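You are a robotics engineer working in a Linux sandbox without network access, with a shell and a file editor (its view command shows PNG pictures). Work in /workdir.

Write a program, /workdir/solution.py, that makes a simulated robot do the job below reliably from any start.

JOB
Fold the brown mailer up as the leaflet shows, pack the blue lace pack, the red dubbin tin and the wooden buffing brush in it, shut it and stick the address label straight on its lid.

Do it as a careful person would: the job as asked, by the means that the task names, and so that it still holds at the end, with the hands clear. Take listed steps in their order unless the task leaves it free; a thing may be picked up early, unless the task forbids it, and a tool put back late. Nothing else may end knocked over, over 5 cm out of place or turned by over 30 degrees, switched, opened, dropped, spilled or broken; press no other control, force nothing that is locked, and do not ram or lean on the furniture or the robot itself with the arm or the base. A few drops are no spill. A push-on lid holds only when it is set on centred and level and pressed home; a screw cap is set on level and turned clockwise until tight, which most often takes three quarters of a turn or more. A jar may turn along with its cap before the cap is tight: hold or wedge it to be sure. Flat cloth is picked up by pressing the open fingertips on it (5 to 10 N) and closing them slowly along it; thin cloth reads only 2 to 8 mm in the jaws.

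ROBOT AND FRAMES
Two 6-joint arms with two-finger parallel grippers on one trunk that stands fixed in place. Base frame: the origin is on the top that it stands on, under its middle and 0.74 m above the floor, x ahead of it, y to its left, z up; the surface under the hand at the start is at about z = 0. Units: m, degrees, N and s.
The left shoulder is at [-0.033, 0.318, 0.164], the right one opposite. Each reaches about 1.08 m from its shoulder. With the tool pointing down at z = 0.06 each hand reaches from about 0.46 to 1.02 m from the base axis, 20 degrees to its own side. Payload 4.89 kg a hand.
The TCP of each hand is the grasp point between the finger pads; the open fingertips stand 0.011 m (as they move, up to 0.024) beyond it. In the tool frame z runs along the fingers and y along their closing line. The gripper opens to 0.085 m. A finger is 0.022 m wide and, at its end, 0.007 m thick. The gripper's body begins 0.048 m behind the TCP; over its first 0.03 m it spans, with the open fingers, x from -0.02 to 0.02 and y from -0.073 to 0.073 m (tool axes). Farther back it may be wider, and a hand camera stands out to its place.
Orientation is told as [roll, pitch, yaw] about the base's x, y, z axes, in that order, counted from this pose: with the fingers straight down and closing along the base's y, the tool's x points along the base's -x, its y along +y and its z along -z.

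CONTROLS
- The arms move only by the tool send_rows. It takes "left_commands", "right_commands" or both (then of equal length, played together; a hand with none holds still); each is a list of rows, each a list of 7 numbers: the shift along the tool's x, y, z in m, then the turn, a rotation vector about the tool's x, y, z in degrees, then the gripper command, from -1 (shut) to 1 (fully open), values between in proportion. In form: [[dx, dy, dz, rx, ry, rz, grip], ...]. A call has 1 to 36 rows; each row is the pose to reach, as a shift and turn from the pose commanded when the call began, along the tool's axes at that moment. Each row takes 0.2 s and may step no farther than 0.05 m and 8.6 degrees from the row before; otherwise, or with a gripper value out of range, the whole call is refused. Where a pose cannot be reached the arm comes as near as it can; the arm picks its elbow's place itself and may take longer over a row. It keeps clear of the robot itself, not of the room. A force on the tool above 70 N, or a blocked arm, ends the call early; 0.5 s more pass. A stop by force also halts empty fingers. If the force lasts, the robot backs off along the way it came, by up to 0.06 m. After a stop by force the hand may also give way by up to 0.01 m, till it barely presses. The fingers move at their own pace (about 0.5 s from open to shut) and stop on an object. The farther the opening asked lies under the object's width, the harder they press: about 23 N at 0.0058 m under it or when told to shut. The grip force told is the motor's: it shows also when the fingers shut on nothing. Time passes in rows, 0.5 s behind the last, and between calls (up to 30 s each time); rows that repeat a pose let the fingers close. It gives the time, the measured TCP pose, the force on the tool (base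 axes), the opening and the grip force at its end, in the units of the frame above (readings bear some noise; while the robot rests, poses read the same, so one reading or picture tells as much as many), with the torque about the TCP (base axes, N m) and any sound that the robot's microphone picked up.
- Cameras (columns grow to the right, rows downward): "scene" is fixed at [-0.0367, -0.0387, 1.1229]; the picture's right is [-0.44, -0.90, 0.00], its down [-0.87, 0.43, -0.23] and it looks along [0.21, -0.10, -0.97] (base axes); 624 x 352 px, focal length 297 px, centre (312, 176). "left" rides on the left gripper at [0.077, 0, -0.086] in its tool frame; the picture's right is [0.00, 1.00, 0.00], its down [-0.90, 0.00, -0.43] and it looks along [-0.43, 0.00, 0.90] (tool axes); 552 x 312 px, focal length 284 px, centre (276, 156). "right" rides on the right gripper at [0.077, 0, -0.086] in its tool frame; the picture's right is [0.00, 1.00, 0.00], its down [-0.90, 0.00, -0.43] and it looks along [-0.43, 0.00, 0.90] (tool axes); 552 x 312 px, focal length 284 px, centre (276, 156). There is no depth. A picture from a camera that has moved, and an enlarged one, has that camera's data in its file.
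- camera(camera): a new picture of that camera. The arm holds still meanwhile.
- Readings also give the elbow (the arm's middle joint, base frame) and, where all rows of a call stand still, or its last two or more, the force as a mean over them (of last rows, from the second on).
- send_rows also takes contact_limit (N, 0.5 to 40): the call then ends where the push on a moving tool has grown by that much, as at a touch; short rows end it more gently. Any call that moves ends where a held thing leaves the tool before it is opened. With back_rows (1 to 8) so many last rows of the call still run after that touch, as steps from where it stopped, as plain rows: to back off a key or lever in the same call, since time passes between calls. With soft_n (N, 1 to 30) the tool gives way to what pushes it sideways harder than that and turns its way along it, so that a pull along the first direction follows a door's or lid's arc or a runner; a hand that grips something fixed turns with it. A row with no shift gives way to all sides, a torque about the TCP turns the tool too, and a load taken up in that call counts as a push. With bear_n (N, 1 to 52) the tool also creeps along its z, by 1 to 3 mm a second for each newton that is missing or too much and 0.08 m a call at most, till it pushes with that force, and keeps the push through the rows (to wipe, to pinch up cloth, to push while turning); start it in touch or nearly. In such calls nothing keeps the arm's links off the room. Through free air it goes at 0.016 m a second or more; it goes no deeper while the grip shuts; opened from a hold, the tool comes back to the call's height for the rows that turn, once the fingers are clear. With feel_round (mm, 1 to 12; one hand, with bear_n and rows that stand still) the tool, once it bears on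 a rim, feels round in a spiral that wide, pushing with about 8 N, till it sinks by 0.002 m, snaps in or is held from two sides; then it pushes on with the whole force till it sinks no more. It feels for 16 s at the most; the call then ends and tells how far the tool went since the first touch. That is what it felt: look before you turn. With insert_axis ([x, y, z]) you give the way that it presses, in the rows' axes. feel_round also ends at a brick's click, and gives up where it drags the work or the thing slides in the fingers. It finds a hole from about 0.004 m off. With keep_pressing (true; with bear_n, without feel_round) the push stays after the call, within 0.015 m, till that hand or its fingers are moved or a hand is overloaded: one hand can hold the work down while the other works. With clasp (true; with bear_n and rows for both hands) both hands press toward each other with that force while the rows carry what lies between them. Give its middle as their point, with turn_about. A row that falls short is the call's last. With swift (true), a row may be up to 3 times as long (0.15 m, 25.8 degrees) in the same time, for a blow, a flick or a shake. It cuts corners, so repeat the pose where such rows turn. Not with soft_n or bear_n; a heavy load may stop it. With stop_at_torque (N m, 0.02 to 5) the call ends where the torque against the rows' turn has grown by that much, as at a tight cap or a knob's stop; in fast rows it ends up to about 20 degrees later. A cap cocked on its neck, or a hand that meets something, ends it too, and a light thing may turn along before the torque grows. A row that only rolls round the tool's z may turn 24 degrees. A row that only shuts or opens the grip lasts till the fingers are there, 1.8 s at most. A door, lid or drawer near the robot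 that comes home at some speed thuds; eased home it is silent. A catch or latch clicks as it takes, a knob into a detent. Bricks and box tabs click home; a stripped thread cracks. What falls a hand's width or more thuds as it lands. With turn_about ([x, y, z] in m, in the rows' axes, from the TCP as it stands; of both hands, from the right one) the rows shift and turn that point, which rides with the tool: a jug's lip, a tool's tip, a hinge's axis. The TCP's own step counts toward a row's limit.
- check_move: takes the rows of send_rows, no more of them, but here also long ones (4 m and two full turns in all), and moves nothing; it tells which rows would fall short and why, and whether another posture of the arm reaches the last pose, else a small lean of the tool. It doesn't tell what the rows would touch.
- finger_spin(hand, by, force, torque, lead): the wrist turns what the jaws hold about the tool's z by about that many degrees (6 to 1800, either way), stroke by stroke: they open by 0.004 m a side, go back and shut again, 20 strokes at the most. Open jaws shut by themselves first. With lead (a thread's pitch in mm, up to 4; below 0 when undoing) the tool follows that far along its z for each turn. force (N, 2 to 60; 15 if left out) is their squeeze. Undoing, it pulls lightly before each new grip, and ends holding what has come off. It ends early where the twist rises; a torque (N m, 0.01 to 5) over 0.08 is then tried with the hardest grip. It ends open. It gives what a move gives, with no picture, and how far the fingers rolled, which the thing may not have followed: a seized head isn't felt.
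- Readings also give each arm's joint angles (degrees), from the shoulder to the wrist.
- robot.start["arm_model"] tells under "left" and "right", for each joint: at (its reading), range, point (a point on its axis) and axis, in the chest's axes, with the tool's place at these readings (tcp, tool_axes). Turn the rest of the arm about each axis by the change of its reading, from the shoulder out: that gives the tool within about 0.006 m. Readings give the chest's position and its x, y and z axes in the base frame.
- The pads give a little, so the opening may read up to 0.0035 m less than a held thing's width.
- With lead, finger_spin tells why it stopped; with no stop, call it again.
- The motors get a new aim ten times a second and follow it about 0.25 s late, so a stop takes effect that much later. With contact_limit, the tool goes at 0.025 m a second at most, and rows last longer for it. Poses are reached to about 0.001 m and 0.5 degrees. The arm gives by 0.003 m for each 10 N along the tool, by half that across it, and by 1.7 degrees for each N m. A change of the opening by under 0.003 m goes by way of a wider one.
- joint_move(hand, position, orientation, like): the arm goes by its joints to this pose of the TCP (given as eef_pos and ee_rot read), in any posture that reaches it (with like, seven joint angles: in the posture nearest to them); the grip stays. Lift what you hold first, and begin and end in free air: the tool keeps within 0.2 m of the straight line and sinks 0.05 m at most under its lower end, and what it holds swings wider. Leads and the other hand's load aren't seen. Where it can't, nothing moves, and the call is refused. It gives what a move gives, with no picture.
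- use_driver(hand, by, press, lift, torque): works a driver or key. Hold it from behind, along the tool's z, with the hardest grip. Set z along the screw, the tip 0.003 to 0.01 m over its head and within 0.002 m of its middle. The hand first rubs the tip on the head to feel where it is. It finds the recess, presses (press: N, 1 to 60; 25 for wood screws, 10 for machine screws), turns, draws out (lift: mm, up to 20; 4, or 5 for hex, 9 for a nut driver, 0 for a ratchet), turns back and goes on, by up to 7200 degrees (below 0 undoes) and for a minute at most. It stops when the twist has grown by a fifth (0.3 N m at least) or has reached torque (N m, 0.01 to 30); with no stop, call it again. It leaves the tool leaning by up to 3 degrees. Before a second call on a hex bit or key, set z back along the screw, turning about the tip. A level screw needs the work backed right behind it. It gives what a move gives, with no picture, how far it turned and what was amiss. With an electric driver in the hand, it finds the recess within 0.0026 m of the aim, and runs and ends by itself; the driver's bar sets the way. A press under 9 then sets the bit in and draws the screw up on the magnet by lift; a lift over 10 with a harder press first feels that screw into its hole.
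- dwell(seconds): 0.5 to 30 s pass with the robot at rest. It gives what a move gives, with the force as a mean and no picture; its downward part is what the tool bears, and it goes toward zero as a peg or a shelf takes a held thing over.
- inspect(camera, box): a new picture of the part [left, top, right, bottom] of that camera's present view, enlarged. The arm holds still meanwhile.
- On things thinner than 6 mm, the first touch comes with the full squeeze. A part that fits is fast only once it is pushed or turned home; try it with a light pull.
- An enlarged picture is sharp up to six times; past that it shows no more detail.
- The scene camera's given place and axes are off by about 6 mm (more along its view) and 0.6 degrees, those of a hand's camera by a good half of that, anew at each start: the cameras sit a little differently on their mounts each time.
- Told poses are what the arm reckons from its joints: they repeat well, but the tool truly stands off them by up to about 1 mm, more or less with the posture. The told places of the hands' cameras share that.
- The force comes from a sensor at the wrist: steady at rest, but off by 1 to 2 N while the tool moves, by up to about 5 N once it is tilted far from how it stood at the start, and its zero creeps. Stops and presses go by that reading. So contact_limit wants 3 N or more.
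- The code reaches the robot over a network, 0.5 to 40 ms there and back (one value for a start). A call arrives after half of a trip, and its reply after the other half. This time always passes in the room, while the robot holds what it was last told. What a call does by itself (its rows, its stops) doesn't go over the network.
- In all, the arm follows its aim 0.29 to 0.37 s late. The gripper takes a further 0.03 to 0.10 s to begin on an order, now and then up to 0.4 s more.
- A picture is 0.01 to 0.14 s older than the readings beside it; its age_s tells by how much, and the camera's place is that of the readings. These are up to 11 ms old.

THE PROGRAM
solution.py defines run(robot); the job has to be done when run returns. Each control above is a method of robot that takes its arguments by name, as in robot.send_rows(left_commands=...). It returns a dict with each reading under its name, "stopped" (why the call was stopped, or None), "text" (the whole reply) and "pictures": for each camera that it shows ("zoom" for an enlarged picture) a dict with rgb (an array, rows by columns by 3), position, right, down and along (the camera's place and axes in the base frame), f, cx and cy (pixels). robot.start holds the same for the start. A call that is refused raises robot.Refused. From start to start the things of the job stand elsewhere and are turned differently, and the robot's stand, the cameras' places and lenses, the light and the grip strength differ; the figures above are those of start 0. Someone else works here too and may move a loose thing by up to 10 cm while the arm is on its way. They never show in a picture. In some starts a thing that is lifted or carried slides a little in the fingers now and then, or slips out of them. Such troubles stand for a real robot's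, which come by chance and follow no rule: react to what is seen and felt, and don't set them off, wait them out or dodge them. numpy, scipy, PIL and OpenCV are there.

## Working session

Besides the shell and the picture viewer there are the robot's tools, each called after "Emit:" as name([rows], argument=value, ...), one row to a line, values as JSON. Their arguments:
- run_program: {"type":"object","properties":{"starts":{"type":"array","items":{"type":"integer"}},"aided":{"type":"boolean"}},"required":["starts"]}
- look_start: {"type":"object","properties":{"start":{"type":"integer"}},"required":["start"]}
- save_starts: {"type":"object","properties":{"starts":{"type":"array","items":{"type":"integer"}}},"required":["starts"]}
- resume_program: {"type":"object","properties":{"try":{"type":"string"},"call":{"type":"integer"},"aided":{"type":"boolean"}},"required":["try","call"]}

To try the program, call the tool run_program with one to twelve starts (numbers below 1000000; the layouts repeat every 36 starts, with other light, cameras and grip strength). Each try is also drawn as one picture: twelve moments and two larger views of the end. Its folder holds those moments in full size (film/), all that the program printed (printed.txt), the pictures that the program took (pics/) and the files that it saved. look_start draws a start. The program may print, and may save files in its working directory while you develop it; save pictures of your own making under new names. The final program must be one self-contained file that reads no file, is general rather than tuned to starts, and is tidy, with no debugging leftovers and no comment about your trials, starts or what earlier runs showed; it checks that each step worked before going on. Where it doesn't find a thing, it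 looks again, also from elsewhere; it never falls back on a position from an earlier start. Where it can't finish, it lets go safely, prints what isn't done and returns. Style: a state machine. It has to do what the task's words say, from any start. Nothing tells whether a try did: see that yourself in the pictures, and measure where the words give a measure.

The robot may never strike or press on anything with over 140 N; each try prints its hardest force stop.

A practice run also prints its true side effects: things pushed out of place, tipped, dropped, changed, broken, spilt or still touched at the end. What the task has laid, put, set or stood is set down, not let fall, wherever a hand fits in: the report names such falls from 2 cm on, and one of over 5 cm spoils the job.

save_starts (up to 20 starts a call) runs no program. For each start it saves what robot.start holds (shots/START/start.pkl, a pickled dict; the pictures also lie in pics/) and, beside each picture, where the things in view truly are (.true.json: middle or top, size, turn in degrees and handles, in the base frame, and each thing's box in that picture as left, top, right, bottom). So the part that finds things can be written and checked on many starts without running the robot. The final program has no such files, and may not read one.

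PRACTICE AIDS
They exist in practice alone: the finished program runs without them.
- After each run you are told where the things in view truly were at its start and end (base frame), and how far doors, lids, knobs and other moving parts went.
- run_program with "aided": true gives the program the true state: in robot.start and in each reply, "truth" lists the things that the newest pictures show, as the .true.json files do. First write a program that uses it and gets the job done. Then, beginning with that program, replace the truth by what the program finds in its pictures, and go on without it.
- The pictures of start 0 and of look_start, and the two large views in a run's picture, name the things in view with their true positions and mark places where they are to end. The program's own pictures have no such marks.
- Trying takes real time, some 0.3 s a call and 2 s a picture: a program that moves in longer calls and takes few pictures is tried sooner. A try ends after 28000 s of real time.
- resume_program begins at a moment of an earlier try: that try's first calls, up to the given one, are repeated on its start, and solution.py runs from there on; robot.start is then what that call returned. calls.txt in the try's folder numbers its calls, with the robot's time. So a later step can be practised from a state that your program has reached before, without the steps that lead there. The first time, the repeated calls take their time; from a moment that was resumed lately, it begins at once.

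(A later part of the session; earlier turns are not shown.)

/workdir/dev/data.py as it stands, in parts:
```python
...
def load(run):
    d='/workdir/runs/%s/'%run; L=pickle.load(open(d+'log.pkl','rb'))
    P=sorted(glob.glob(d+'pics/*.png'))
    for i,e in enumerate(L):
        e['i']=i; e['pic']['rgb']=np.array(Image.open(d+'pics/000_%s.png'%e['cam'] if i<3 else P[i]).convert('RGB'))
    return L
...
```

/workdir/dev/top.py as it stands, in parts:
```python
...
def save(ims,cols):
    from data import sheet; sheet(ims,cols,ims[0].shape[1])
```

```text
truly, parts that move: brown mailer left front ear turns from 90 (shut) to 0 (open) degrees: -0 at the start, -34.6 to -0 on the way, -16.7 at the end; brown mailer right inner wall turns from 90 (shut) to 0 (open) degrees: 0 at the start, 0 to 0.8 on the way, 0.7 at the end; brown mailer left inner wall turns from 90 (shut) to 0 (open) degrees: 0 at the start, 0 to 0.1 on the way, 0 at the end; brown mailer left wall top turns from 90 (shut) to 0 (open) degrees: 0 at the start, 0 to 0 on the way, -0 at the end; brown mailer left outer wall turns from 90 (shut) to 0 (open) degrees: -0 at the start, -0 to 0.2 on the way, 0.2 at the end; brown mailer front wall turns from 90 (shut) to 0 (open) degrees: 0 at the start, 0 to 148.8 on the way, 87.8 at the end; brown mailer right front ear turns from 90 (shut) to 0 (open) degrees: -0 at the start, -34.6 to -0 on the way, -16.7 at the end; brown mailer back wall turns from 90 (shut) to 0 (open) degrees: -0 at the start, -0.1 to 113.9 on the way, 57.7 at the end
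lift left 0 [ 52. 358.  60.]
probe ends 1 {'front wall': 80, 'back wall': 56}

start 294: the program ran to its end; ended at 308 s after 127 calls; force stops 0; side effects: none; picture: runs/115_start294/film.png
truly, at the start (base frame, m): brown mailer middle [0.169, -0.24, 0.002], turned 131.0 degrees; blue lace pack middle [0.146, -0.641, 0.018], turned 149.0 degrees; brown mailer inside top [0.166, -0.243, 0.003], turned 131.0 degrees; red dubbin tin middle [0.101, -0.719, 0.018], turned 145.0 degrees; wooden buffing brush middle [0.064, -0.801, 0.019], turned 156.0 degrees; address label middle [0.116, 0.056, 0.075], turned -78.0 degrees; mailer leaflet middle [0.58, -0.274, 0.133], turned -94.0 degrees; goods board middle [0.105, -0.721, 0.005], turned 153.0 degrees; brown mailer left front ear middle [0.324, -0.274, 0.002], turned to -0.0 degrees (shut 90.0, open 0.0); brown mailer front wall middle [0.243, -0.177, 0.002], turned to 0.0 degrees (shut 90.0, open 0.0); brown mailer left inner wall middle [0.315, -0.411, 0.002], turned to 0.0 degrees (shut 90.0, open 0.0)
truly, at the end (base frame, m): brown mailer middle [0.37, -0.226, 0.002], turned 89.0 degrees; brown mailer inside top [0.366, -0.226, 0.003], turned 89.0 degrees; address label middle [0.116, 0.056, 0.075], turned -78.0 degrees; brown mailer right wall top middle [0.374, -0.042, 0.002], turned to -0.8 degrees (shut 90.0, open 0.0); brown mailer right inner wall middle [0.375, -0.001, 0.002], turned to 0.7 degrees (shut 90.0, open 0.0); brown mailer right outer wall middle [0.373, -0.084, 0.002], turned to 0.1 degrees (shut 90.0, open 0.0); brown mailer right front ear middle [0.441, -0.102, 0.038], turned to -18.0 degrees (shut 90.0, open 0.0); brown mailer right back ear middle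 [0.294, -0.098, 0.033], turned to 0.2 degrees (shut 90.0, open 0.0); brown mailer tuck flap middle [0.192, -0.222, 0.195], turned to 1.4 degrees (shut 90.0, open 0.0); brown mailer right lid wing middle [0.243, -0.102, 0.115], turned to 0.1 degrees (shut 90.0, open 0.0); brown mailer lid middle [0.239, -0.223, 0.116], turned to 0.9 degrees (shut 90.0, open 0.0); brown mailer front wall middle [0.43, -0.227, 0.04], turned to 88.1 degrees (shut 90.0, open 0.0); brown mailer back wall middle [0.29, -0.224, 0.034], turned to 57.6 degrees (shut 90.0, open 0.0); label feeder middle [0.152, 0.063, 0.038], turned -78.0 degrees; brown mailer left lid wing middle [0.237, -0.344, 0.115], turned to 1.2 degrees (shut 90.0, open 0.0); mailer leaflet middle [0.58, -0.274, 0.133], turned -94.0 degrees
truly, parts that move: brown mailer left front ear turns from 90 (shut) to 0 (open) degrees: -0 at the start, -38 to 0.4 on the way, -18 at the end; brown mailer front wall turns from 90 (shut) to 0 (open) degrees: 0 at the start, 0 to 149.6 on the way, 88.1 at the end; brown mailer left inner wall turns from 90 (shut) to 0 (open) degrees: 0 at the start, 0 to 0 on the way, 0 at the end; brown mailer right outer wall turns from 90 (shut) to 0 (open) degrees: -0 at the start, -0.2 to 0.1 on the way, 0.1 at the end; brown mailer right back ear turns from 90 (shut) to 0 (open) degrees: 0 at the start, 0 to 0.2 on the way, 0.2 at the end; brown mailer back wall turns from 90 (shut) to 0 (open) degrees: -0 at the start, -0 to 57.7 on the way, 57.6 at the end; brown mailer right lid wing turns from 90 (shut) to 0 (open) degrees: 0 at the start, 0 to 0.1 on the way, 0.1 at the end; brown mailer right inner wall turns from 90 (shut) to 0 (open) degrees: 0 at the start, 0 to 0.9 on the way, 0.7 at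 the end
lift right 0.0 [ 49. 360.  59.]
probe ends 1 {'front wall': 80, 'back wall': 56}

start 295: the program ran to its end; ended at 113 s after 81 calls; force stops 8, the hardest at 90 N; side effects: none; picture: runs/115_start295/film.png
truly, at the start (base frame, m): brown mailer middle [0.21, 0.321, 0.002], turned 77.0 degrees; blue lace pack middle [0.144, 0.82, 0.018], turned 150.0 degrees; brown mailer inside top [0.206, 0.322, 0.003], turned 77.0 degrees; red dubbin tin middle [0.099, 0.741, 0.018], turned 146.0 degrees; wooden buffing brush middle [0.064, 0.658, 0.019], turned 157.0 degrees; address label middle [0.198, -0.07, 0.075], turned 79.0 degrees; brown mailer left front ear middle [0.274, 0.176, 0.002], turned to -0.0 degrees (shut 90.0, open 0.0); brown mailer front wall middle [0.304, 0.298, 0.002], turned to 0.0 degrees (shut 90.0, open 0.0); goods board middle [0.104, 0.739, 0.005], turned 154.0 degrees; brown mailer left wall top middle [0.167, 0.142, 0.002], turned to 0.0 degrees (shut 90.0, open 0.0); label feeder middle [0.162, -0.063, 0.038], turned 79.0 degrees; brown mailer left outer wall middle [0.177, 0.183, 0.002], turned to -0.0 degrees (shut 90.0, open 0.0); brown mailer left inner wall middle [0.158, 0.102, 0.002], turned to 0.0 degrees (shut 90.0, open 0.0); brown mailer right inner wall middle [0.262, 0.54, 0.002], turned to 0.0 degrees (shut 90.0, open 0.0); brown mailer right wall top middle [0.252, 0.5, 0.002], turned to 0.0 degrees (shut 90.0, open 0.0)
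truly, at the end (base frame, m): brown mailer middle [0.21, 0.321, 0.002], turned 77.0 degrees; blue lace pack middle [0.144, 0.82, 0.018], turned 150.0 degrees; brown mailer inside top [0.206, 0.322, 0.003], turned 77.0 degrees; red dubbin tin middle [0.099, 0.741, 0.018], turned 146.0 degrees; wooden buffing brush middle [0.064, 0.658, 0.019], turned 157.0 degrees; address label middle [0.198, -0.07, 0.075], turned 79.0 degrees; brown mailer left front ear middle [0.274, 0.176, 0.002], turned to -0.0 degrees (shut 90.0, open 0.0); goods board middle [0.104, 0.739, 0.005], turned 154.0 degrees; brown mailer front wall middle [0.304, 0.298, 0.002], turned to 0.0 degrees (shut 90.0, open 0.0); label feeder middle [0.162, -0.063, 0.038], turned 79.0 degrees
truly, parts that move: brown mailer left front ear turns from 90 (shut) to 0 (open) degrees: -0 at the start, -0 to -0 on the way, -0 at the end; brown mailer front wall turns from 90 (shut) to 0 (open) degrees: 0 at the start, 0 to 0 on the way, 0 at the end; brown mailer left wall top turns from 90 (shut) to 0 (open) degrees: 0 at the start, 0 to 0 on the way, 0 at the end; brown mailer left outer wall turns from 90 (shut) to 0 (open) degrees: -0 at the start, -0 to -0 on the way, -0 at the end; brown mailer left inner wall turns from 90 (shut) to 0 (open) degrees: 0 at the start, 0 to 0 on the way, 0 at the end; brown mailer right inner wall turns from 90 (shut) to 0 (open) degrees: 0 at the start, 0 to 0 on the way, 0 at the end; brown mailer right wall top turns from 90 (shut) to 0 (open) degrees: 0 at the start, 0 to 0 on the way, 0 at the end; brown mailer right front ear turns from 90 (shut) to 0 (open) degrees: -0 at the start, -0 to -0 on the way, -0 at the end
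survey: the arm stopped: stopped in row 4 (left hand): the force on the tool passed its limit at 70 N (the readings are from after the stop); the commanded pose is now the measured one
survey: the arm stopped: stopped in row 3 (left hand): the force on the tool passed its limit at 90 N (the readings are from after the stop); the commanded pose is now the measured one
survey: the arm stopped: stopped in row 4 (left hand): the force on the tool passed its limit at 70 N (the readings are from after the stop); the commanded pose is now the measured one
survey: the arm stopped: stopped in row 3 (left hand): the force on the tool passed its limit at 70 N (the readings are from after the stop); the commanded pose is now the measured one
survey: the arm stopped: stopped in row 3 (left hand): the force on the tool passed its limit at 74 N (the readings are from after the stop); the commanded pose is now the measured one
survey: the arm stopped: stopped in row 4 (left hand): the force on the tool passed its limit at 70 N (the readings are from after the stop); the commanded pose is now the measured one
survey: the arm stopped: stopped in row 4 (left hand): the force on the tool passed its limit at 70 N (the readings are from after the stop); the commanded pose is now the measured one
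survey: the arm stopped: stopped in row 4 (left hand): the force on the tool passed its limit at 74 N (the readings are from after the stop); the commanded pose is now the measured one
Not done: fold up the left side; fold up the right side; pack the lace pack; pack the dubbin tin; pack the buffing brush; shut the mailer; stick the label on; press the label down

start 296: the program ran to its end; ended at 261 s after 109 calls; force stops 0; side effects: none; picture: runs/115_start296/film.png
truly, at the start (base frame, m): brown mailer middle [0.122, 0.24, 0.002], turned -171.0 degrees; blue lace pack middle [0.057, 0.803, 0.018], turned -164.0 degrees; brown mailer inside top [0.122, 0.236, 0.003], turned -171.0 degrees; red dubbin tin middle [0.083, 0.716, 0.018], turned -168.0 degrees; wooden buffing brush middle [0.118, 0.633, 0.019], turned -157.0 degrees; address label middle [0.123, -0.152, 0.075], turned 88.0 degrees; brown mailer left lid wing middle [0.272, 0.069, 0.002], turned to 0.0 degrees (shut 90.0, open 0.0); goods board middle [0.088, 0.718, 0.005], turned -160.0 degrees; brown mailer left back ear middle [0.262, 0.165, 0.002], turned to 0.0 degrees (shut 90.0, open 0.0); brown mailer left inner wall middle [0.344, 0.276, 0.002], turned to 0.0 degrees (shut 90.0, open 0.0); brown mailer tuck flap middle [0.167, -0.042, 0.002], turned to -0.0 degrees (shut 90.0, open 0.0); brown mailer left wall top middle [0.303, 0.269, 0.002], turned to -0.0 degrees (shut 90.0, open 0.0); brown mailer lid middle [0.152, 0.049, 0.002], turned to -0.0 degrees (shut 90.0, open 0.0); brown mailer left outer wall middle [0.262, 0.263, 0.002], turned to -0.0 degrees (shut 90.0, open 0.0)
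truly, at the end (base frame, m): brown mailer middle [0.223, 0.078, 0.002], turned -74.0 degrees; blue lace pack middle [0.057, 0.803, 0.018], turned -164.0 degrees; brown mailer inside top [0.227, 0.08, 0.003], turned -74.0 degrees; red dubbin tin middle [0.083, 0.716, 0.018], turned -168.0 degrees; wooden buffing brush middle [0.118, 0.633, 0.019], turned -157.0 degrees; address label middle [0.123, -0.152, 0.075], turned 88.0 degrees; brown mailer right wall top middle [0.274, -0.098, 0.002], turned to -0.8 degrees (shut 90.0, open 0.0); brown mailer right inner wall middle [0.285, -0.138, 0.002], turned to 0.7 degrees (shut 90.0, open 0.0); brown mailer right outer wall middle [0.262, -0.058, 0.002], turned to 0.1 degrees (shut 90.0, open 0.0); brown mailer right front ear middle [0.193, -0.061, 0.038], turned to -15.2 degrees (shut 90.0, open 0.0); brown mailer right back ear middle [0.334, -0.021, 0.033], turned to 0.3 degrees (shut 90.0, open 0.0); brown mailer tuck flap middle [0.395, 0.128, 0.194], turned to 1.4 degrees (shut 90.0, open 0.0); brown mailer right lid wing middle [0.382, -0.002, 0.115], turned to 0.1 degrees (shut 90.0, open 0.0); label feeder middle [0.086, -0.151, 0.038], turned 88.0 degrees; brown mailer lid middle [0.349, 0.115, 0.115], turned to 0.9 degrees (shut 90.0, open 0.0); brown mailer front wall middle [0.165, 0.062, 0.04], turned to 87.5 degrees (shut 90.0, open 0.0)
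truly, parts that move: brown mailer left lid wing turns from 90 (shut) to 0 (open) degrees: 0 at the start, 0 to 0.1 on the way, 0.1 at the end; brown mailer left back ear turns from 90 (shut) to 0 (open) degrees: 0 at the start, 0 to 0 on the way, 0 at the end; brown mailer left inner wall turns from 90 (shut) to 0 (open) degrees: 0 at the start, 0 to 0 on the way, -0 at the end; brown mailer tuck flap turns from 90 (shut) to 0 (open) degrees: -0 at the start, -0 to 3.2 on the way, 1.4 at the end; brown mailer left wall top turns from 90 (shut) to 0 (open) degrees: -0 at the start, -0 to -0 on the way, -0 at the end; brown mailer lid turns from 90 (shut) to 0 (open) degrees: -0 at the start, -0.5 to 8.9 on the way, 0.9 at the end; brown mailer left outer wall turns from 90 (shut) to 0 (open) degrees: -0 at the start, -0.7 to -0 on the way, 0 at the end; brown mailer left front ear turns from 90 (shut) to 0 (open) degrees: -0 at the start, -33 to 0.2 on the way, -15.2 at the end
lift left 0 [ 52. 358.  60.]
probe ends 1 {'front wall': 80, 'back wall': 56}

start 297: the program ran to its end; ended at 313 s after 134 calls; force stops 0; side effects: none; picture: runs/115_start297/film.png
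truly, at the start (base frame, m): brown mailer middle [0.118, 0.269, 0.002], turned -2.0 degrees; blue lace pack middle [0.144, 0.687, 0.018], turned -61.0 degrees; brown mailer inside top [0.118, 0.273, 0.003], turned -2.0 degrees; red dubbin tin middle [0.223, 0.731, 0.018], turned -65.0 degrees; wooden buffing brush middle [0.296, 0.784, 0.019], turned -54.0 degrees; address label middle [0.167, -0.042, 0.075], turned 96.0 degrees; brown mailer right front ear middle [0.24, 0.169, 0.002], turned to -0.0 degrees (shut 90.0, open 0.0); goods board middle [0.22, 0.736, 0.005], turned -57.0 degrees; brown mailer right inner wall middle [0.342, 0.261, 0.002], turned to 0.0 degrees (shut 90.0, open 0.0); label feeder middle [0.13, -0.046, 0.038], turned 96.0 degrees; brown mailer right wall top middle [0.301, 0.262, 0.002], turned to 0.0 degrees (shut 90.0, open 0.0); brown mailer right outer wall middle [0.259, 0.264, 0.002], turned to -0.0 degrees (shut 90.0, open 0.0); brown mailer front wall middle [0.114, 0.172, 0.002], turned to 0.0 degrees (shut 90.0, open 0.0)
truly, at the end (base frame, m): brown mailer middle [0.257, 0.127, 0.002], turned -57.0 degrees; blue lace pack middle [0.144, 0.687, 0.018], turned -61.0 degrees; brown mailer inside top [0.26, 0.129, 0.003], turned -57.0 degrees; red dubbin tin middle [0.223, 0.731, 0.018], turned -65.0 degrees; address label middle [0.167, -0.042, 0.075], turned 96.0 degrees; brown mailer right wall top middle [0.356, -0.028, 0.002], turned to -0.8 degrees (shut 90.0, open 0.0); brown mailer right inner wall middle [0.378, -0.063, 0.002], turned to 0.8 degrees (shut 90.0, open 0.0); brown mailer right outer wall middle [0.333, 0.007, 0.002], turned to 0.1 degrees (shut 90.0, open 0.0); brown mailer right front ear middle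 [0.269, -0.015, 0.038], turned to -12.8 degrees (shut 90.0, open 0.0); brown mailer right back ear middle [0.391, 0.063, 0.033], turned to 0.2 degrees (shut 90.0, open 0.0); brown mailer tuck flap middle [0.406, 0.223, 0.195], turned to 1.4 degrees (shut 90.0, open 0.0); brown mailer right lid wing middle [0.431, 0.095, 0.115], turned to 0.2 degrees (shut 90.0, open 0.0); brown mailer lid middle [0.366, 0.197, 0.116], turned to 0.9 degrees (shut 90.0, open 0.0); brown mailer front wall middle [0.205, 0.094, 0.04], turned to 87.0 degrees (shut 90.0, open 0.0); brown mailer back wall middle [0.324, 0.17, 0.034], turned to 57.6 degrees (shut 90.0, open 0.0); label feeder middle [0.13, -0.046, 0.038], turned 96.0 degrees
truly, parts that move: brown mailer right front ear turns from 90 (shut) to 0 (open) degrees: -0 at the start, -28 to 0.2 on the way, -12.8 at the end; brown mailer right inner wall turns from 90 (shut) to 0 (open) degrees: 0 at the start, 0 to 0.9 on the way, 0.8 at the end; brown mailer right wall top turns from 90 (shut) to 0 (open) degrees: 0 at the start, -0.9 to 0 on the way, -0.8 at the end; brown mailer right outer wall turns from 90 (shut) to 0 (open) degrees: -0 at the start, -0.7 to 0.1 on the way, 0.1 at the end; brown mailer front wall turns from 90 (shut) to 0 (open) degrees: 0 at the start, 0 to 147.4 on the way, 87 at the end; brown mailer left front ear turns from 90 (shut) to 0 (open) degrees: -0 at the start, -28 to 0.2 on the way, -12.8 at the end; brown mailer left outer wall turns from 90 (shut) to 0 (open) degrees: -0 at the start, -0 to -0 on the way, 0 at the end; brown mailer left back ear turns from 90 (shut) to 0 (open) degrees: 0 at the start, 0 to 0.1 on the way, 0.1 at the end
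lift left 0 [ 52. 358.  60.]
probe ends 1 {'front wall': 80, 'back wall': 56}
```

```bash
cd /workdir; cp dev/sol_v4.py solution.py
```

```text
(no output)
```

```bash
cd /workdir; sed -n 1,45p runs/115_start295/calls.txt | cut -c1-260; grep -n "def survey" solution.py; awk '/^class Eyes/,/def find_mailer/' solution.py | head -190
```

```text
1 6.3 s send_rows
2 6.3 s camera
3 9.0 s send_rows
4 9.0 s camera
5 13.1 s send_rows
6 13.1 s camera
7 14.6 s send_rows
8 15.7 s send_rows
9 17.1 s send_rows
10 17.2 s camera
11 17.2 s camera
12 17.2 s camera
13 22.0 s send_rows
14 22.0 s camera
15 24.6 s send_rows
16 24.7 s camera
17 28.8 s send_rows
18 28.8 s camera
19 30.2 s send_rows
20 31.2 s send_rows
21 32.7 s send_rows
22 32.7 s camera
23 32.8 s camera
24 32.8 s camera
25 37.6 s send_rows
26 37.6 s camera
27 40.2 s send_rows
28 40.2 s camera
29 44.3 s send_rows
30 44.3 s camera
31 45.8 s send_rows
32 45.8 s camera
33 45.9 s camera
34 45.9 s camera
35 50.7 s send_rows
36 50.7 s camera
37 53.4 s send_rows
38 53.4 s camera
39 57.5 s send_rows
40 57.5 s camera
41 58.9 s send_rows
42 59.0 s camera
43 59.0 s camera
44 59.1 s camera
45 63.9 s send_rows
2206:    def survey(self):
2576:    def survey(self):
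class Eyes(Looker):
    """Keeps what is known of the room up to date."""

    def __init__(self, rig, room):
        super().__init__(rig, room)
        self.seen_as = dict(FIGURES)  # the figure by which each thing was last found

    def survey(self):
        """Looks all round the robot, with the hands high and only over what has been seen to be table."""
        room, views = self.room, [self.view(camera) for camera in self.lenses]
        balls, radii = self.obstacles("scene")
        low = balls[:, 2] < CEILING
        taken = np.vstack([balls[low, :2] + s * (radii[low, None] + 12) for s in (1, -1)])
        room.headroom = 280.0
        self.find_bounds(views, taken)
        looks = [(hand, x, s * y) for hand, s in zip(HANDS, (1, -1)) for x, y in ROUND_A_FOOT]
        for look in 2 * looks:
            if look in looks and inside(room.table, np.array(look[1:])) > -330:
                for view in self.look_at(patch(*look[1:], 150), 520, look[:1]):
                    views.append(view)
                    looks.remove(look)
                    self.find_bounds(views, taken)
        views.append(self.view("scene"))
        self.find_bounds(views, taken)
        spots = {name: self.discover(name, figure, views) for name, figure in FIGURES.items()}
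        for name, spot in spots.items():
            room.put(name, spot)
        room.headroom = 0.0
        self.find_bounds(views, taken)
        self.calibrate(views)
        self.find_bounds(views, taken)
        close = [view for view in views if view.lens.name in HANDS]
        for name, spot in spots.items():
            fit = name != "mailer" and confirmed(Fit(FIGURES[name], close, spot, ROUGH))
            if fit:
                room.put(name, fit.state)
        known = [face for name, spot in spots.items() for face in FIGURES[name].faces(spot)]
        room.blocks.update(clutter(close, room.table, known + [box.corners() for box in room.blocks.values()]))

    def find_bounds(self, views, taken):
        """The arms may use the space over the table, that which they took at first,
        and that on the side which the leaflet faces, where one stands to read it."""
        room = self.room
        for lens in self.lenses.values():
            lens.balance([view for view in views if view.lens is lens])
        room.table = table_extent([view for view in views if view.lens.balanced])
        free = np.vstack([taken, room.table + (0 if room.headroom else [[-25], [25]])])
        leaflet = "leaflet" not in room.frames and best_match(FIGURES["leaflet"], views, *room.table, np.zeros(3), ROUGH)
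        facing = lying(*leaflet.state) if leaflet else room.frames.get("leaflet")
        if facing is not None:
            free = np.vstack([free, -1000 * np.round(facing[:2, 1])])
        room.walls = np.array([free.min(0), free.max(0)])

    def discover(self, name, figure, views):
        """A thing's spot, from the views so far or else from new ones."""
        fit = best_match(figure, views, *self.room.table, np.zeros(3), ROUGH)
        fit = fit or best_match(figure, [view for view in views if view.lens.name in HANDS], *self.room.table,
                                np.zeros(3), ROUGH)
        return (fit or self.find(name, figure, locate(figure, views, *self.room.table)[0][0], ROUGH, 10)).state

    def calibrate(self, survey):
        """Learns how the cameras sit on their mounts, from views of the flat blank."""
        room, figure, lenses = self.room, FIGURES["mailer"], list(self.lenses.values())
        for _ in range(3):
            views = []
            for hand, distance in itertools.product(HANDS, (380, 260, 320)):
                own = [view for view in views if view.lens.name == hand]
                views += self.look_at(apply(room.mailer, patch(0, 60, 170)), distance, [hand], own)
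            views.append(self.view("scene"))
            fit = self.find("mailer", figure, spot_of(room.mailer), ROUGH, 10)
            stayed = spot_distance(fit.state, spot_of(room.mailer)) < 15
            room.put("mailer", fit.state)
            if stayed:
                break
            survey = []
        for reaches in ((25, 16, 10), (8, 6, 4, 3)):
            fit = Fit(figure, survey + views, fit.state, ROUGH, reaches, lenses)
            for lens in lenses:
                own = [view.lens is lens for view in survey + views]
                lens.wobble = 0.7 if (fit.counts * fit.shares)[own].sum() > 100 else lens.wobble
        room.put("mailer", fit.state)

    def search(self, figure, views, guess, spread):
        """The best fit on the table near a guess, of a figure or else of one that the thing may have after a fall,
        and the state at which it is worth looking again. Either may be None."""
        low, high = np.clip([guess[:2] - 250, guess[:2] + 250], *self.room.table)
        for each in [figure, *figure.tumbled]:
            fit = best_match(each, views, low, high, guess, spread)
            if fit:
                return fit, fit.state
        place = red_speck(views, self.room.table) if views and figure.colour == "red" else None
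        return None, None if place is None else np.array([*place, 0])

    def find_near(self, upright, state, spread, precision, past):
        """Fits a figure near a state to within `precision`, or returns None. Where the cameras
        don't show it well enough from where they are, a hand goes to look, from several sides."""
        figure, distance = upright, 190 + 0.7 * norm(upright.marks - upright.marks.mean(0)).max()
        views, looked, misses = self.views_of(apply(lying(*state[:3]), figure.marks)), [], 0
        while True:
            fit = Fit(figure, views, state, spread) if views else None
            if fit and fit.is_sure():
                lead = fit.state
            else:
                fit, lead = self.search(upright, views, state, spread) if looked else (None, None)
            if fit and (fit.doubt() < precision or len(looked) > 2) or not fit and misses > 3:
                return fit
            figure, misses = (fit.figure, misses) if fit else (upright, misses + 1)
            state, farther = (state, 150 * (misses > 1)) if lead is None else (lead, 0)
            new = self.look_at(apply(lying(*state[:3]), figure.marks), distance + farther, unlike=looked, past=past,
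                               aslant=figure.shows_aslant_only or bool(figure.tumbled) and misses > 1)
            if fit and not new:
                return fit
            views, looked = (views if fit else looked[-1:]) + new, looked + new

    def leads(self, figure, guess, spread, past):
        """Where a thing may be: at the guess, or else wherever looks all over the table show a sign of it."""
        yield guess
        (x0, y0), (x1, y1) = self.room.table
        places = dots(np.linspace(x0 + 150, x1 - 150, 3), np.arange(y0 + 150, y1, 340), 0)[:, :2]
        for place in sorted(places, key=lambda place: norm(place - guess[:2])):
            for view in self.look_at(patch(*place, 150), 500, past=past):
                _, lead = self.search(figure, [view], np.array([*place, *guess[2:]]), spread)
                if lead is not None:
                    yield lead

    def find(self, name, figure, guess, spread, precision, past=()):
        for lead in self.leads(figure, np.array(guess, float), spread, past):
            fit = confirmed(self.find_near(figure, lead, spread, precision, past))
            if fit:
                return fit
        raise Lost(f"the {name} is nowhere to be seen")

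    def find_thing(self, name, precision):
        """Finds the feeder, the board or one of the goods again. Returns how far it has moved."""
        room, before = self.room, spot_of(self.room.frames[name])
        for _ in range(2):
            level = room.frames[name][2, 3]
            figure = goods_figure(name, level) if name in GOODS else FIGURES[name]
            figure = self.seen_as[name] if self.seen_as[name] in figure.tumbled else figure
            fit = self.find(name, figure, spot_of(room.frames[name]), ROUGH, precision, room.card())
            spot, self.seen_as[name] = fit.state, fit.figure
            room.put(name, (*spot[:2], before[2] + wrap(spot[2] - before[2], figure.period)))
            if room.frames[name][2, 3] == level:
                break
        return spot_distance(spot_of(room.frames[name]), before)

    def sees_in_place(self, name, hand):
        """Whether one of the goods still lies where it did, as a hand astride it sees it."""
        figure, spot, views = self.seen_as[name], spot_of(self.room.frames[name]), [self.view(hand)]
        guesses = [spot] + [found for found, _ in locate(figure, views, spot[:2] - 60, spot[:2] + 60)]
        fit = max((Fit(figure, views, guess, ROUGH) for guess in guesses), key=lambda each: each.share)
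        return fit.share > 0.83 * figure.least_share and norm(fit.state[:2] - spot[:2]) < 10

    def sees_packed(self, name):
        """Whether one of the goods lies in the mailer. The walls may hide a part of it, and all the colour
        of one that is upside down: of that, only the fingers tell that they held it till it was down."""
        room, figure, place = self.room, goods_figure(name, CARD), spot_of(self.room.frames[name])
        if self.seen_as[name].shows_aslant_only and room.level_at(place) == CARD:
            return True
        marks = apply(lying(*place), figure.marks)
        for look in (lambda: self.views_of(marks, HANDS), lambda: self.look_at(marks, 260, past=room.card())):
            views = look() if room.level_at(place) == CARD else []
            for spot, score in locate(figure, views, place[:2] - 25, place[:2] + 25)[:1] if views else []:
                if score > 0.3 and room.level_at(spot) == CARD:
                    return True
        self.find_thing(name, 5)
        return room.frames[name][2, 3] == CARD

    def mailer_guess(self, folds, angles):
        """The mailer's figure, its state as last seen and how far that may be off."""
        figure = MailerFigure(angles, folds)
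        return (figure, np.array([*spot_of(self.room.mailer), *(figure.angles.get(name, 0) for name in figure.loose)]),
                np.array([8, 8, 3, *figure.loose.values()]))

    def adopt(self, fit):
        self.room.put("mailer", fit.state)
        self.room.angles = fit.figure.angles_at(fit.state)

    def find_mailer(self, precision=2.2):
```

View /workdir/runs/115_start295/film.png

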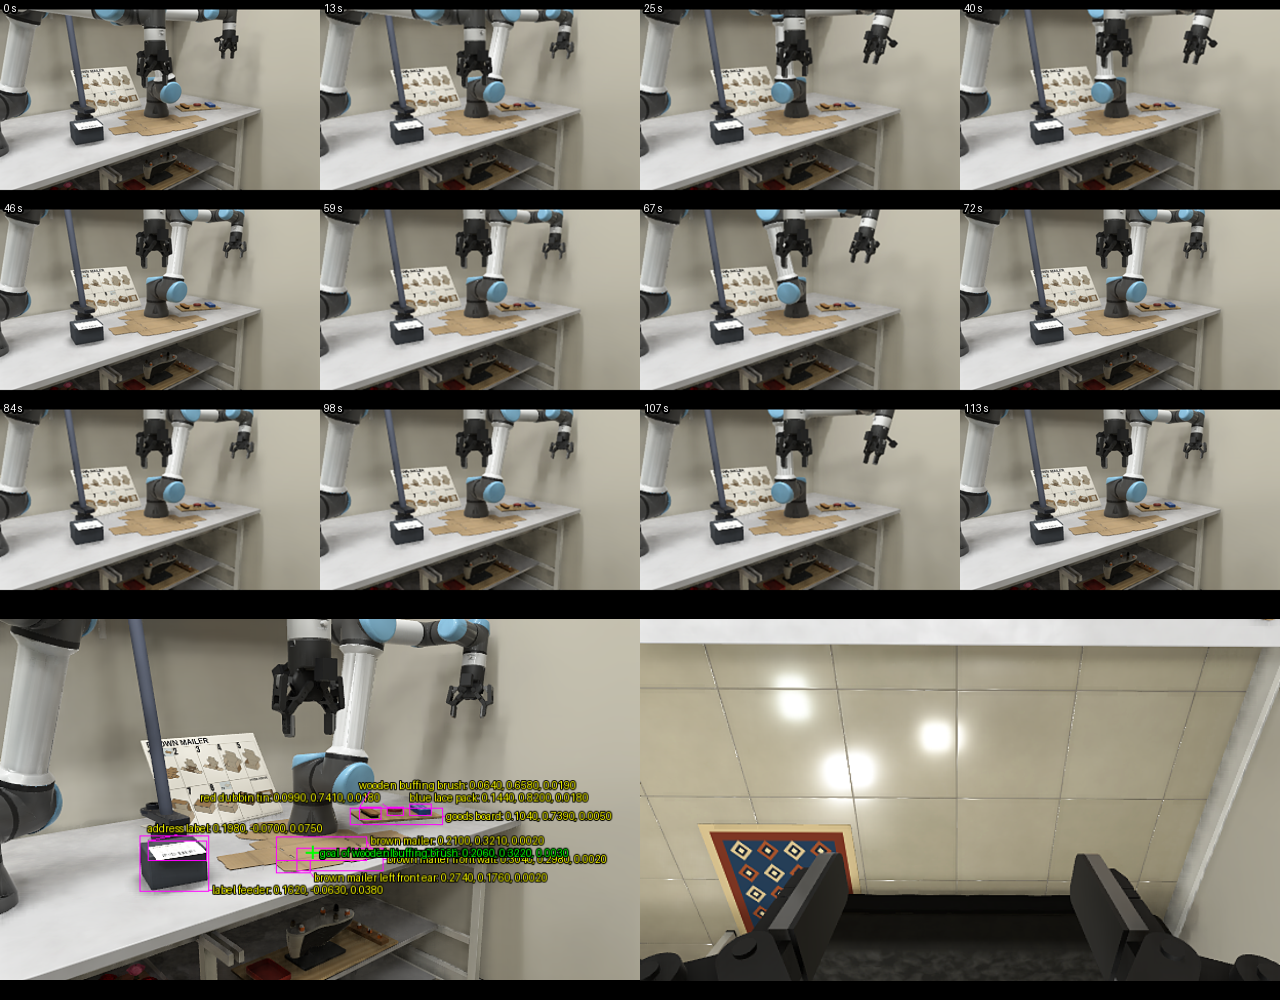

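```bash
cd /workdir; grep -n "^ROUND_A_FOOT" -A2 solution.py; awk '/^def table_extent/,/^def [a-su-z]/' solution.py | head -60; awk '/^class Looker/,/^class Eyes/' solution.py | head -90; grep -n "def balance" -A22 solution.py; ls runs/115_start295/pics | head -30 | tr '\n' ' '; for f in runs/115_start295/pics/00[0-9]_*.json runs/115_start295/pics/01[0-2]_*.json; do echo $f $(python -c "import json,sys;d=json.load(open('$f'));print({k:d[k] for k in d if k in ('position','along')})"); done; cat runs/115_start295/pics/000_left.json; ls dev/*.py | tr '\n' ' ' | cut -c1-1500; python - <<'E'
from PIL import Image
import glob
fs=sorted(glob.glob('/workdir/runs/115_start295/pics/*.png'))[:9]
W=Image.new('RGB',(552*3,312*3))
for i,f in enumerate(fs): W.paste(Image.open(f).resize((552,312)),(552*(i%3),312*(i//3)))
W.save('/workdir/pics/q.png'); print(fs)
E
```

```text
2102:ROUND_A_FOOT = ((120, 200), (400, 250), (330, 680), (50, 800), (-200, 280))
2103-
2104-
def table_extent(views):
    """The lowest and highest x and y at which the views show the grey table, or the robot stands on it."""
    corner, step, extent = np.array([-800.0, -1600.0]), 5, np.array([(-20.0, -490.0), (130.0, 490.0)])
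    if views:
        votes = [vote * (view.logs.max(2, keepdims=True) < 552) for view, vote in zip(views, colour_votes(views, "grey"))]
        grey = np.uint8(mosaic(views, votes, (*corner, 0), step, (360, 640))[0] > 0.1)
        grey = cv2.morphologyEx(grey, cv2.MORPH_OPEN, np.ones((9, 9)))
        for axis in (0, 1):
            span = [*extent[:, axis], *(corner[axis] + step * np.flatnonzero(grey.sum(1 - axis) * step > 160))]
            extent[:, axis] = min(span), max(span)
    return extent


def clutter(views, table, known):
class Looker:
    """Takes pictures, and takes a hand's camera to where it sees a place."""

    def __init__(self, rig, room):
        self.rig, self.room, pictures = rig, room, rig.reading["pictures"]
        self.lenses = {name: Lens(name, picture) for name, picture in pictures.items()}
        self.mounts = {name: inv(self.carrier(name)) @ camera_pose(picture) for name, picture in pictures.items()}
        self.moment, self.newest = rig.reading, {name: self.view_of(name, pictures[name]) for name in pictures}

    def carrier(self, camera):
        return self.rig.at(camera) if camera in HANDS else np.eye(4)

    def obstacles(self, camera, **arms):
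        """The robot's balls and their radii, as they stand in a camera's way."""
        arms = {**{hand: self.rig.balls(hand) for hand in HANDS}, **arms}
        kept = {hand: BESIDE_LENS | (hand != camera) for hand in HANDS}
        return (np.vstack([MAST_BALLS] + [arms[hand][kept[hand]] for hand in HANDS]),
                np.concatenate([MAST_RADII] + [ARM_RADII[kept[hand]] for hand in HANDS]))

    def view_of(self, camera, picture):
        return View(self.lenses[camera], picture, *self.obstacles(camera))

    def view(self, camera):
        """What a camera sees now."""
        if self.moment is not self.rig.reading:
            self.moment, self.newest = self.rig.reading, {}
        if camera not in self.newest:
            self.newest[camera] = self.view_of(camera, self.rig.robot.camera(camera=camera)["pictures"][camera])
        return self.newest[camera]

    def share_seen(self, camera, carrier, points, **arms):
        eye = carrier @ self.mounts[camera]
        framed = self.lenses[camera].frames(apply(inv(eye), points))
        return np.mean(framed & ~hidden(eye[:3, 3], points, *self.obstacles(camera, **arms)))

    def views_of(self, points, cameras=("scene", *HANDS)):
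        """Views by the cameras that see some of the points from where they are."""
        return [self.view(camera) for camera in cameras if self.share_seen(camera, self.carrier(camera), points) > 0.08]

    def look_at(self, points, distance, hands=HANDS, unlike=(), past=(), aslant=False):
        """Takes a free hand's camera to a clear view of the points that is unlike the given views
        and goes past the blocks `past`. Returns a list with that view, or an empty one."""
        rig, middle, options = self.rig, points.mean(0), []
        aims = list(itertools.product(range(0, 360, 20), (-25, -12, 0, 15), (1, 0.8, 1.25)))
        for hand in (hand for hand in hands if hand not in rig.loads):
            poses = np.array([tool((0, 0, 0), camera, lean, camera) for camera, lean, _ in aims])
            eyes = poses @ self.mounts[hand]
            poses = shifted(poses, middle - eyes[:, :3, 3] - distance * np.array(aims)[:, 2:] * eyes[:, :3, 2])
            q = joints(hand, poses)
            reached = np.flatnonzero(np.isfinite(q).all(1))
            for k in reached[self.room.travel_gap(hand, q[reached], OPEN, FAR_OFF, self.room.card()) > 20]:
                balls, eye, (_, lean, share) = arm_shape(hand, q[k], OPEN)[1], poses[k] @ self.mounts[hand], aims[k]
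                crowded = arms_gap(balls, rig.balls(OTHER[hand])) < 20
                cost = 10 * (15 - lean) if aslant else 2 * abs(lean + 15)
                cost += 300 * abs(share - 1) + np.abs(q[k] - rig.angles(hand)).max() / 2
                cost += 150 * crowded
                cost -= 600 * self.share_seen(hand, poses[k], points, **{hand: balls})
                cost += 600 * np.mean(box_distance(past, np.linspace(points, eye[:3, 3], 20)[2:]).min(0) < 8)
                cost += sum(5 * max(80 - norm(turn_between(eye, view.told)), 0) for view in unlike)
                options.append((cost, hand, poses[k], crowded))
        for _, hand, T, crowded in sorted(options, key=lambda option: option[0])[:12:3]:
            if any(rig.try_travel({hand: [(T, OPEN)]}, alone) for alone in (not crowded, crowded)):
                return [self.view(hand)]
        return []


def best_match(figure, views, low, high, guess, spread):
    """The best fit of a figure anywhere between two corners, or None."""
    fits = [(Fit(figure, views, [*spot, *guess[3:]], spread), score)
            for spot, score in (locate(figure, views, low, high) if views else []) if score > 0.25 * figure.shown]
    fits = [(confirmed(fit), score) for fit, score in fits if fit.share > figure.least_share]
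    fits = [(fit.share + score, fit) for fit, score in fits if fit]
    return max(fits, key=lambda pair: pair[0])[1] if fits else None


def feeder_body(views, spot):
    return Fit(FEEDER_BODY, views, spot, (2, 2, 1), (10, 6, 4))


def confirmed(fit):
    """A fit, the right way round, or None. The feeder's label is nearly square, and any light patch
    beside a dark one looks like it: only the body tells whether the feeder is there and which way it faces."""
    if fit is None or fit.figure is not FIGURES["feeder"]:
        return fit
    fits = [Fit(fit.figure, fit.views, fit.state + (0, 0, turn), ROUGH) for turn in (0, 90, 180, 270)]
    for each in fits:
        each.share = feeder_body(each.views, each.state).share
    return max((each for each in fits if each.share > 0.23), key=lambda each: each.share, default=None)


1755:    def balance(self, views):
1756-        """Finds the commonest near-grey between the robot's feet."""
1757-        points = dots(range(-60, 340, 12), range(-480, 481, 12), 0)
1758-        logs = np.vstack([sample(view.logs, view.pixels(points)[0][None])[0][view.sees(points)] for view in views])
1759-        tints = -np.diff(logs[(logs.max(1) < 550) & (logs.min(1) > 460)])
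1760-        for reach in (16, 12, 8, 6, 4):
1761-            near = norm(tints - self.white) < reach
1762-            if near.sum() > 40:
1763-                self.white, self.balanced = np.median(tints[near], 0), True
1764-
1765-
1766-class View:
1767-    """A picture, less the parts that the robot covers."""
1768-
1769-    def __init__(self, lens, picture, balls, radii):
1770-        self.lens, self.told = lens, camera_pose(picture)
1771-        self.f, self.centre, self.colours = lens.f, lens.centre, {}
1772-        self.logs = 100 * np.log(cv2.GaussianBlur(np.float32(picture["rgb"]), (0, 0), 0.7) + 8)
1773-        rows, columns = self.logs.shape[:2]
1774-        v, u = np.mgrid[1.5:rows:4, 1.5:columns:4]
1775-        rays = np.stack([u - self.centre[0], v - self.centre[1], 0 * u + self.f], -1).reshape(-1, 3)
1776-        covered = hidden(np.zeros(3), 3000 / self.f * rays, apply(inv(self.told), balls), radii + 4).reshape(u.shape)
1777-        self.open = np.float32(cv2.resize(np.float32(covered), (columns, rows)) == 0)
000_left.json 000_left.png 000_right.json 000_right.png 000_scene.json 000_scene.png 003_left.json 003_left.png 005_left.json 005_left.png 008_left.json 008_left.png 012_scene.json 012_scene.png 013_right.json 013_right.png 014_left.json 014_left.png 016_left.json 016_left.png 019_left.json 019_left.png 021_left.json 021_left.png 026_scene.json 026_scene.png 027_right.json 027_right.png 028_left.json 028_left.png runs/115_start295/pics/000_left.json {'position': [0.2195, 0.77, 0.425], 'along': [0.4293, 0.0009, -0.9031]}
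runs/115_start295/pics/000_right.json {'position': [0.3923, 0.0718, 0.3523], 'along': [0.4294, 0.0012, -0.9031]}
runs/115_start295/pics/000_scene.json {'position': [1.1553, -0.4954, 0.3925], 'along': [-0.7319, 0.653, -0.1945]}
runs/115_start295/pics/003_left.json {'position': [0.4367, 0.3146, 0.3957], 'along': [-0.6113, -0.2257, -0.7585]}
runs/115_start295/pics/005_left.json {'position': [0.5681, 0.5416, 0.3971], 'along': [-0.3211, -0.5608, -0.7632]}
runs/115_start295/pics/008_left.json {'position': [0.2723, 1.0119, 0.3974], 'along': [0.1105, -0.6355, -0.7641]}
runs/115_start295/pics/012_scene.json {'position': [1.1553, -0.4954, 0.3925], 'along': [-0.7319, 0.653, -0.1945]}
{"position": [0.2195, 0.77, 0.425], "right": [-0.0015, 1.0, 0.0001], "down": [0.9031, 0.0013, 0.4293], "along": [0.4293, 0.0009, -0.9031], "f": 284.2, "cx": 276.0, "cy": 156.0, "age_s": 0.042}dev/aid.py dev/c26.py dev/c27.py dev/c28.py dev/c29.py dev/c30.py dev/c31.py dev/c32.py dev/cal.py dev/cal2.py dev/calls.py dev/chk.py dev/col.py dev/cs.py dev/d1.py dev/d2.py dev/d3.py dev/d4.py dev/data.py dev/diag.py dev/drags.py dev/drift.py dev/ed.py dev/exp.py dev/fail.py dev/fake.py dev/fd.py dev/fd2.py dev/fd3.py dev/folded.py dev/fwmap.py dev/fws.py dev/fwv.py dev/fwv2.py dev/inplace.py dev/kin.py dev/lab.py dev/layouts.py dev/lib.py dev/lifts.py dev/ll.py dev/maps.py dev/mk_layouts.py dev/mont.py dev/near.py dev/ortho.py dev/packs.py dev/peels.py dev/picks.py dev/pr.py dev/pr2.py dev/pr3.py dev/pr4.py dev/probe.py dev/proof.py dev/proof2.py dev/replay.py dev/rolls.py dev/sh2.py dev/shuts.py dev/sol_v2.py dev/sol_v3.py dev/sol_v4.py dev/st.py dev/stops.py dev/stops2.py dev/surv.py dev/t1.py dev/t_carry.py dev/t_drop.py dev/t_full.py dev/t_head.py dev/t_label.py dev/t_layouts.py dev/t_look.py dev/t_part.py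 dev/t_peel.py dev/t_probe.py dev/t_push.py dev/t_rec.py dev/t_shut.py dev/t_side.py dev/tabs.py dev/top.py dev/tumbles.py dev/unders.py dev/vm.py dev/vt.py dev/why_route.py 
['/workdir/runs/115_start295/pics/000_left.png', '/workdir/runs/115_start295/pics/000_right.png', '/workdir/runs/115_start295/pics/000_scene.png', '/workdir/runs/115_start295/pics/003_left.png', '/workdir/runs/115_start295/pics/005_left.png', '/workdir/runs/115_start295/pics/008_left.png', '/workdir/runs/115_start295/pics/012_scene.png', '/workdir/runs/115_start295/pics/013_right.png', '/workdir/runs/115_start295/pics/014_left.png']
```

View /workdir/pics/q.png

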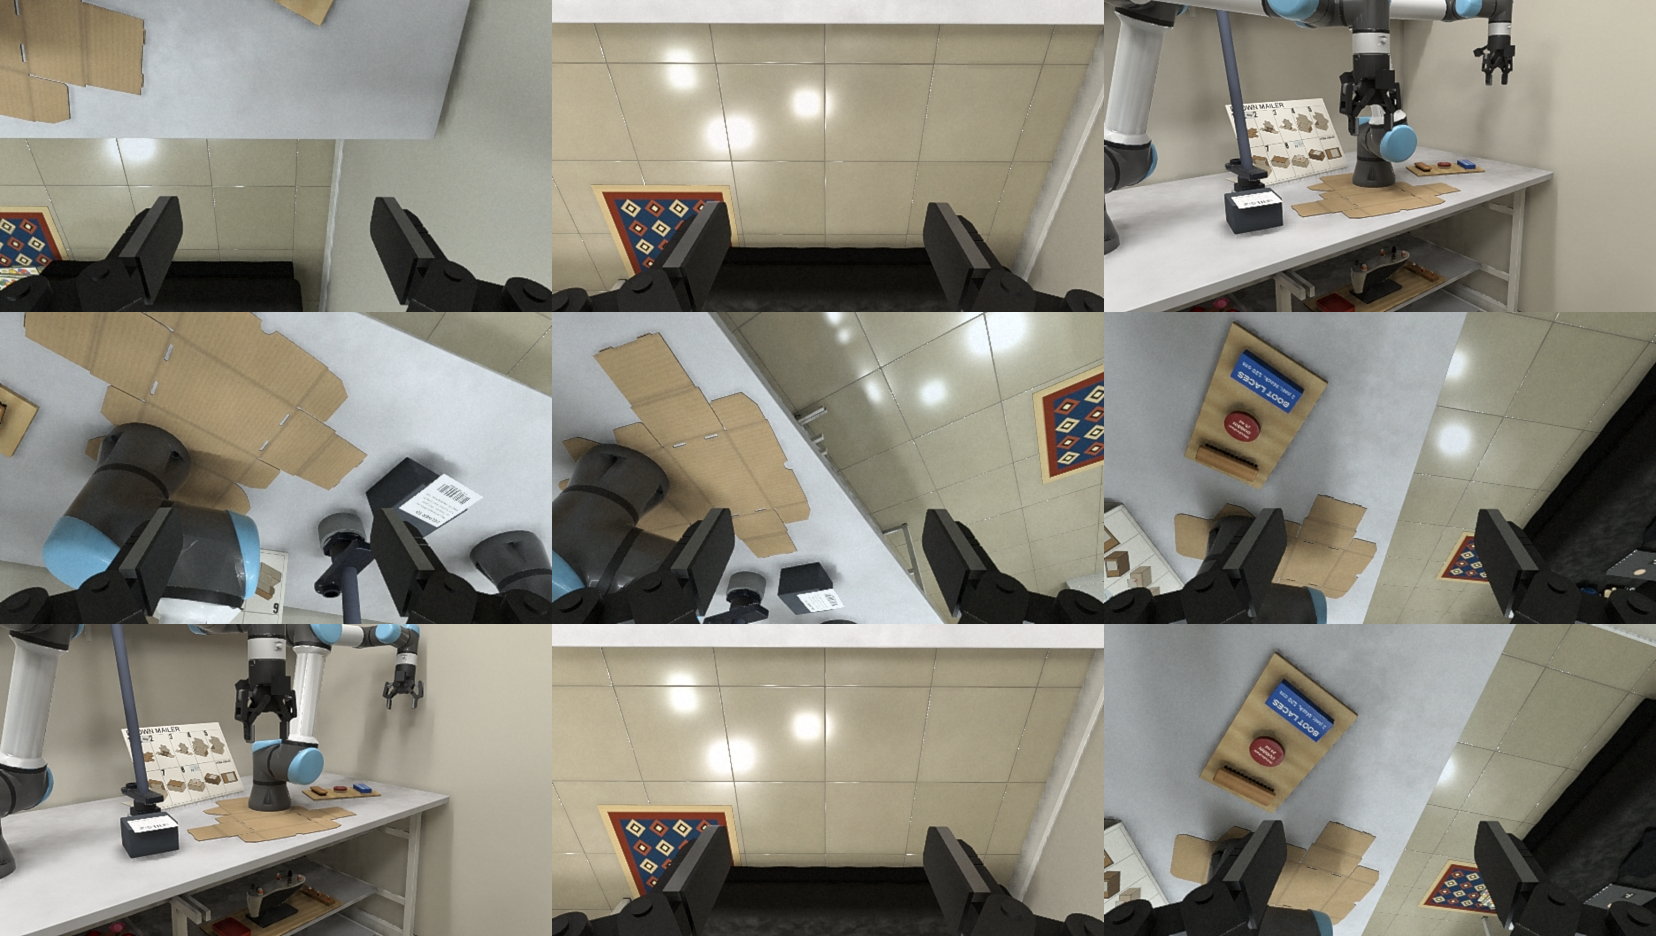

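Emit:
save_starts(starts=[295])

```text
shots/295: start.pkl, pics/000_scene.true.json, pics/000_right.true.json, pics/000_left.true.json
```

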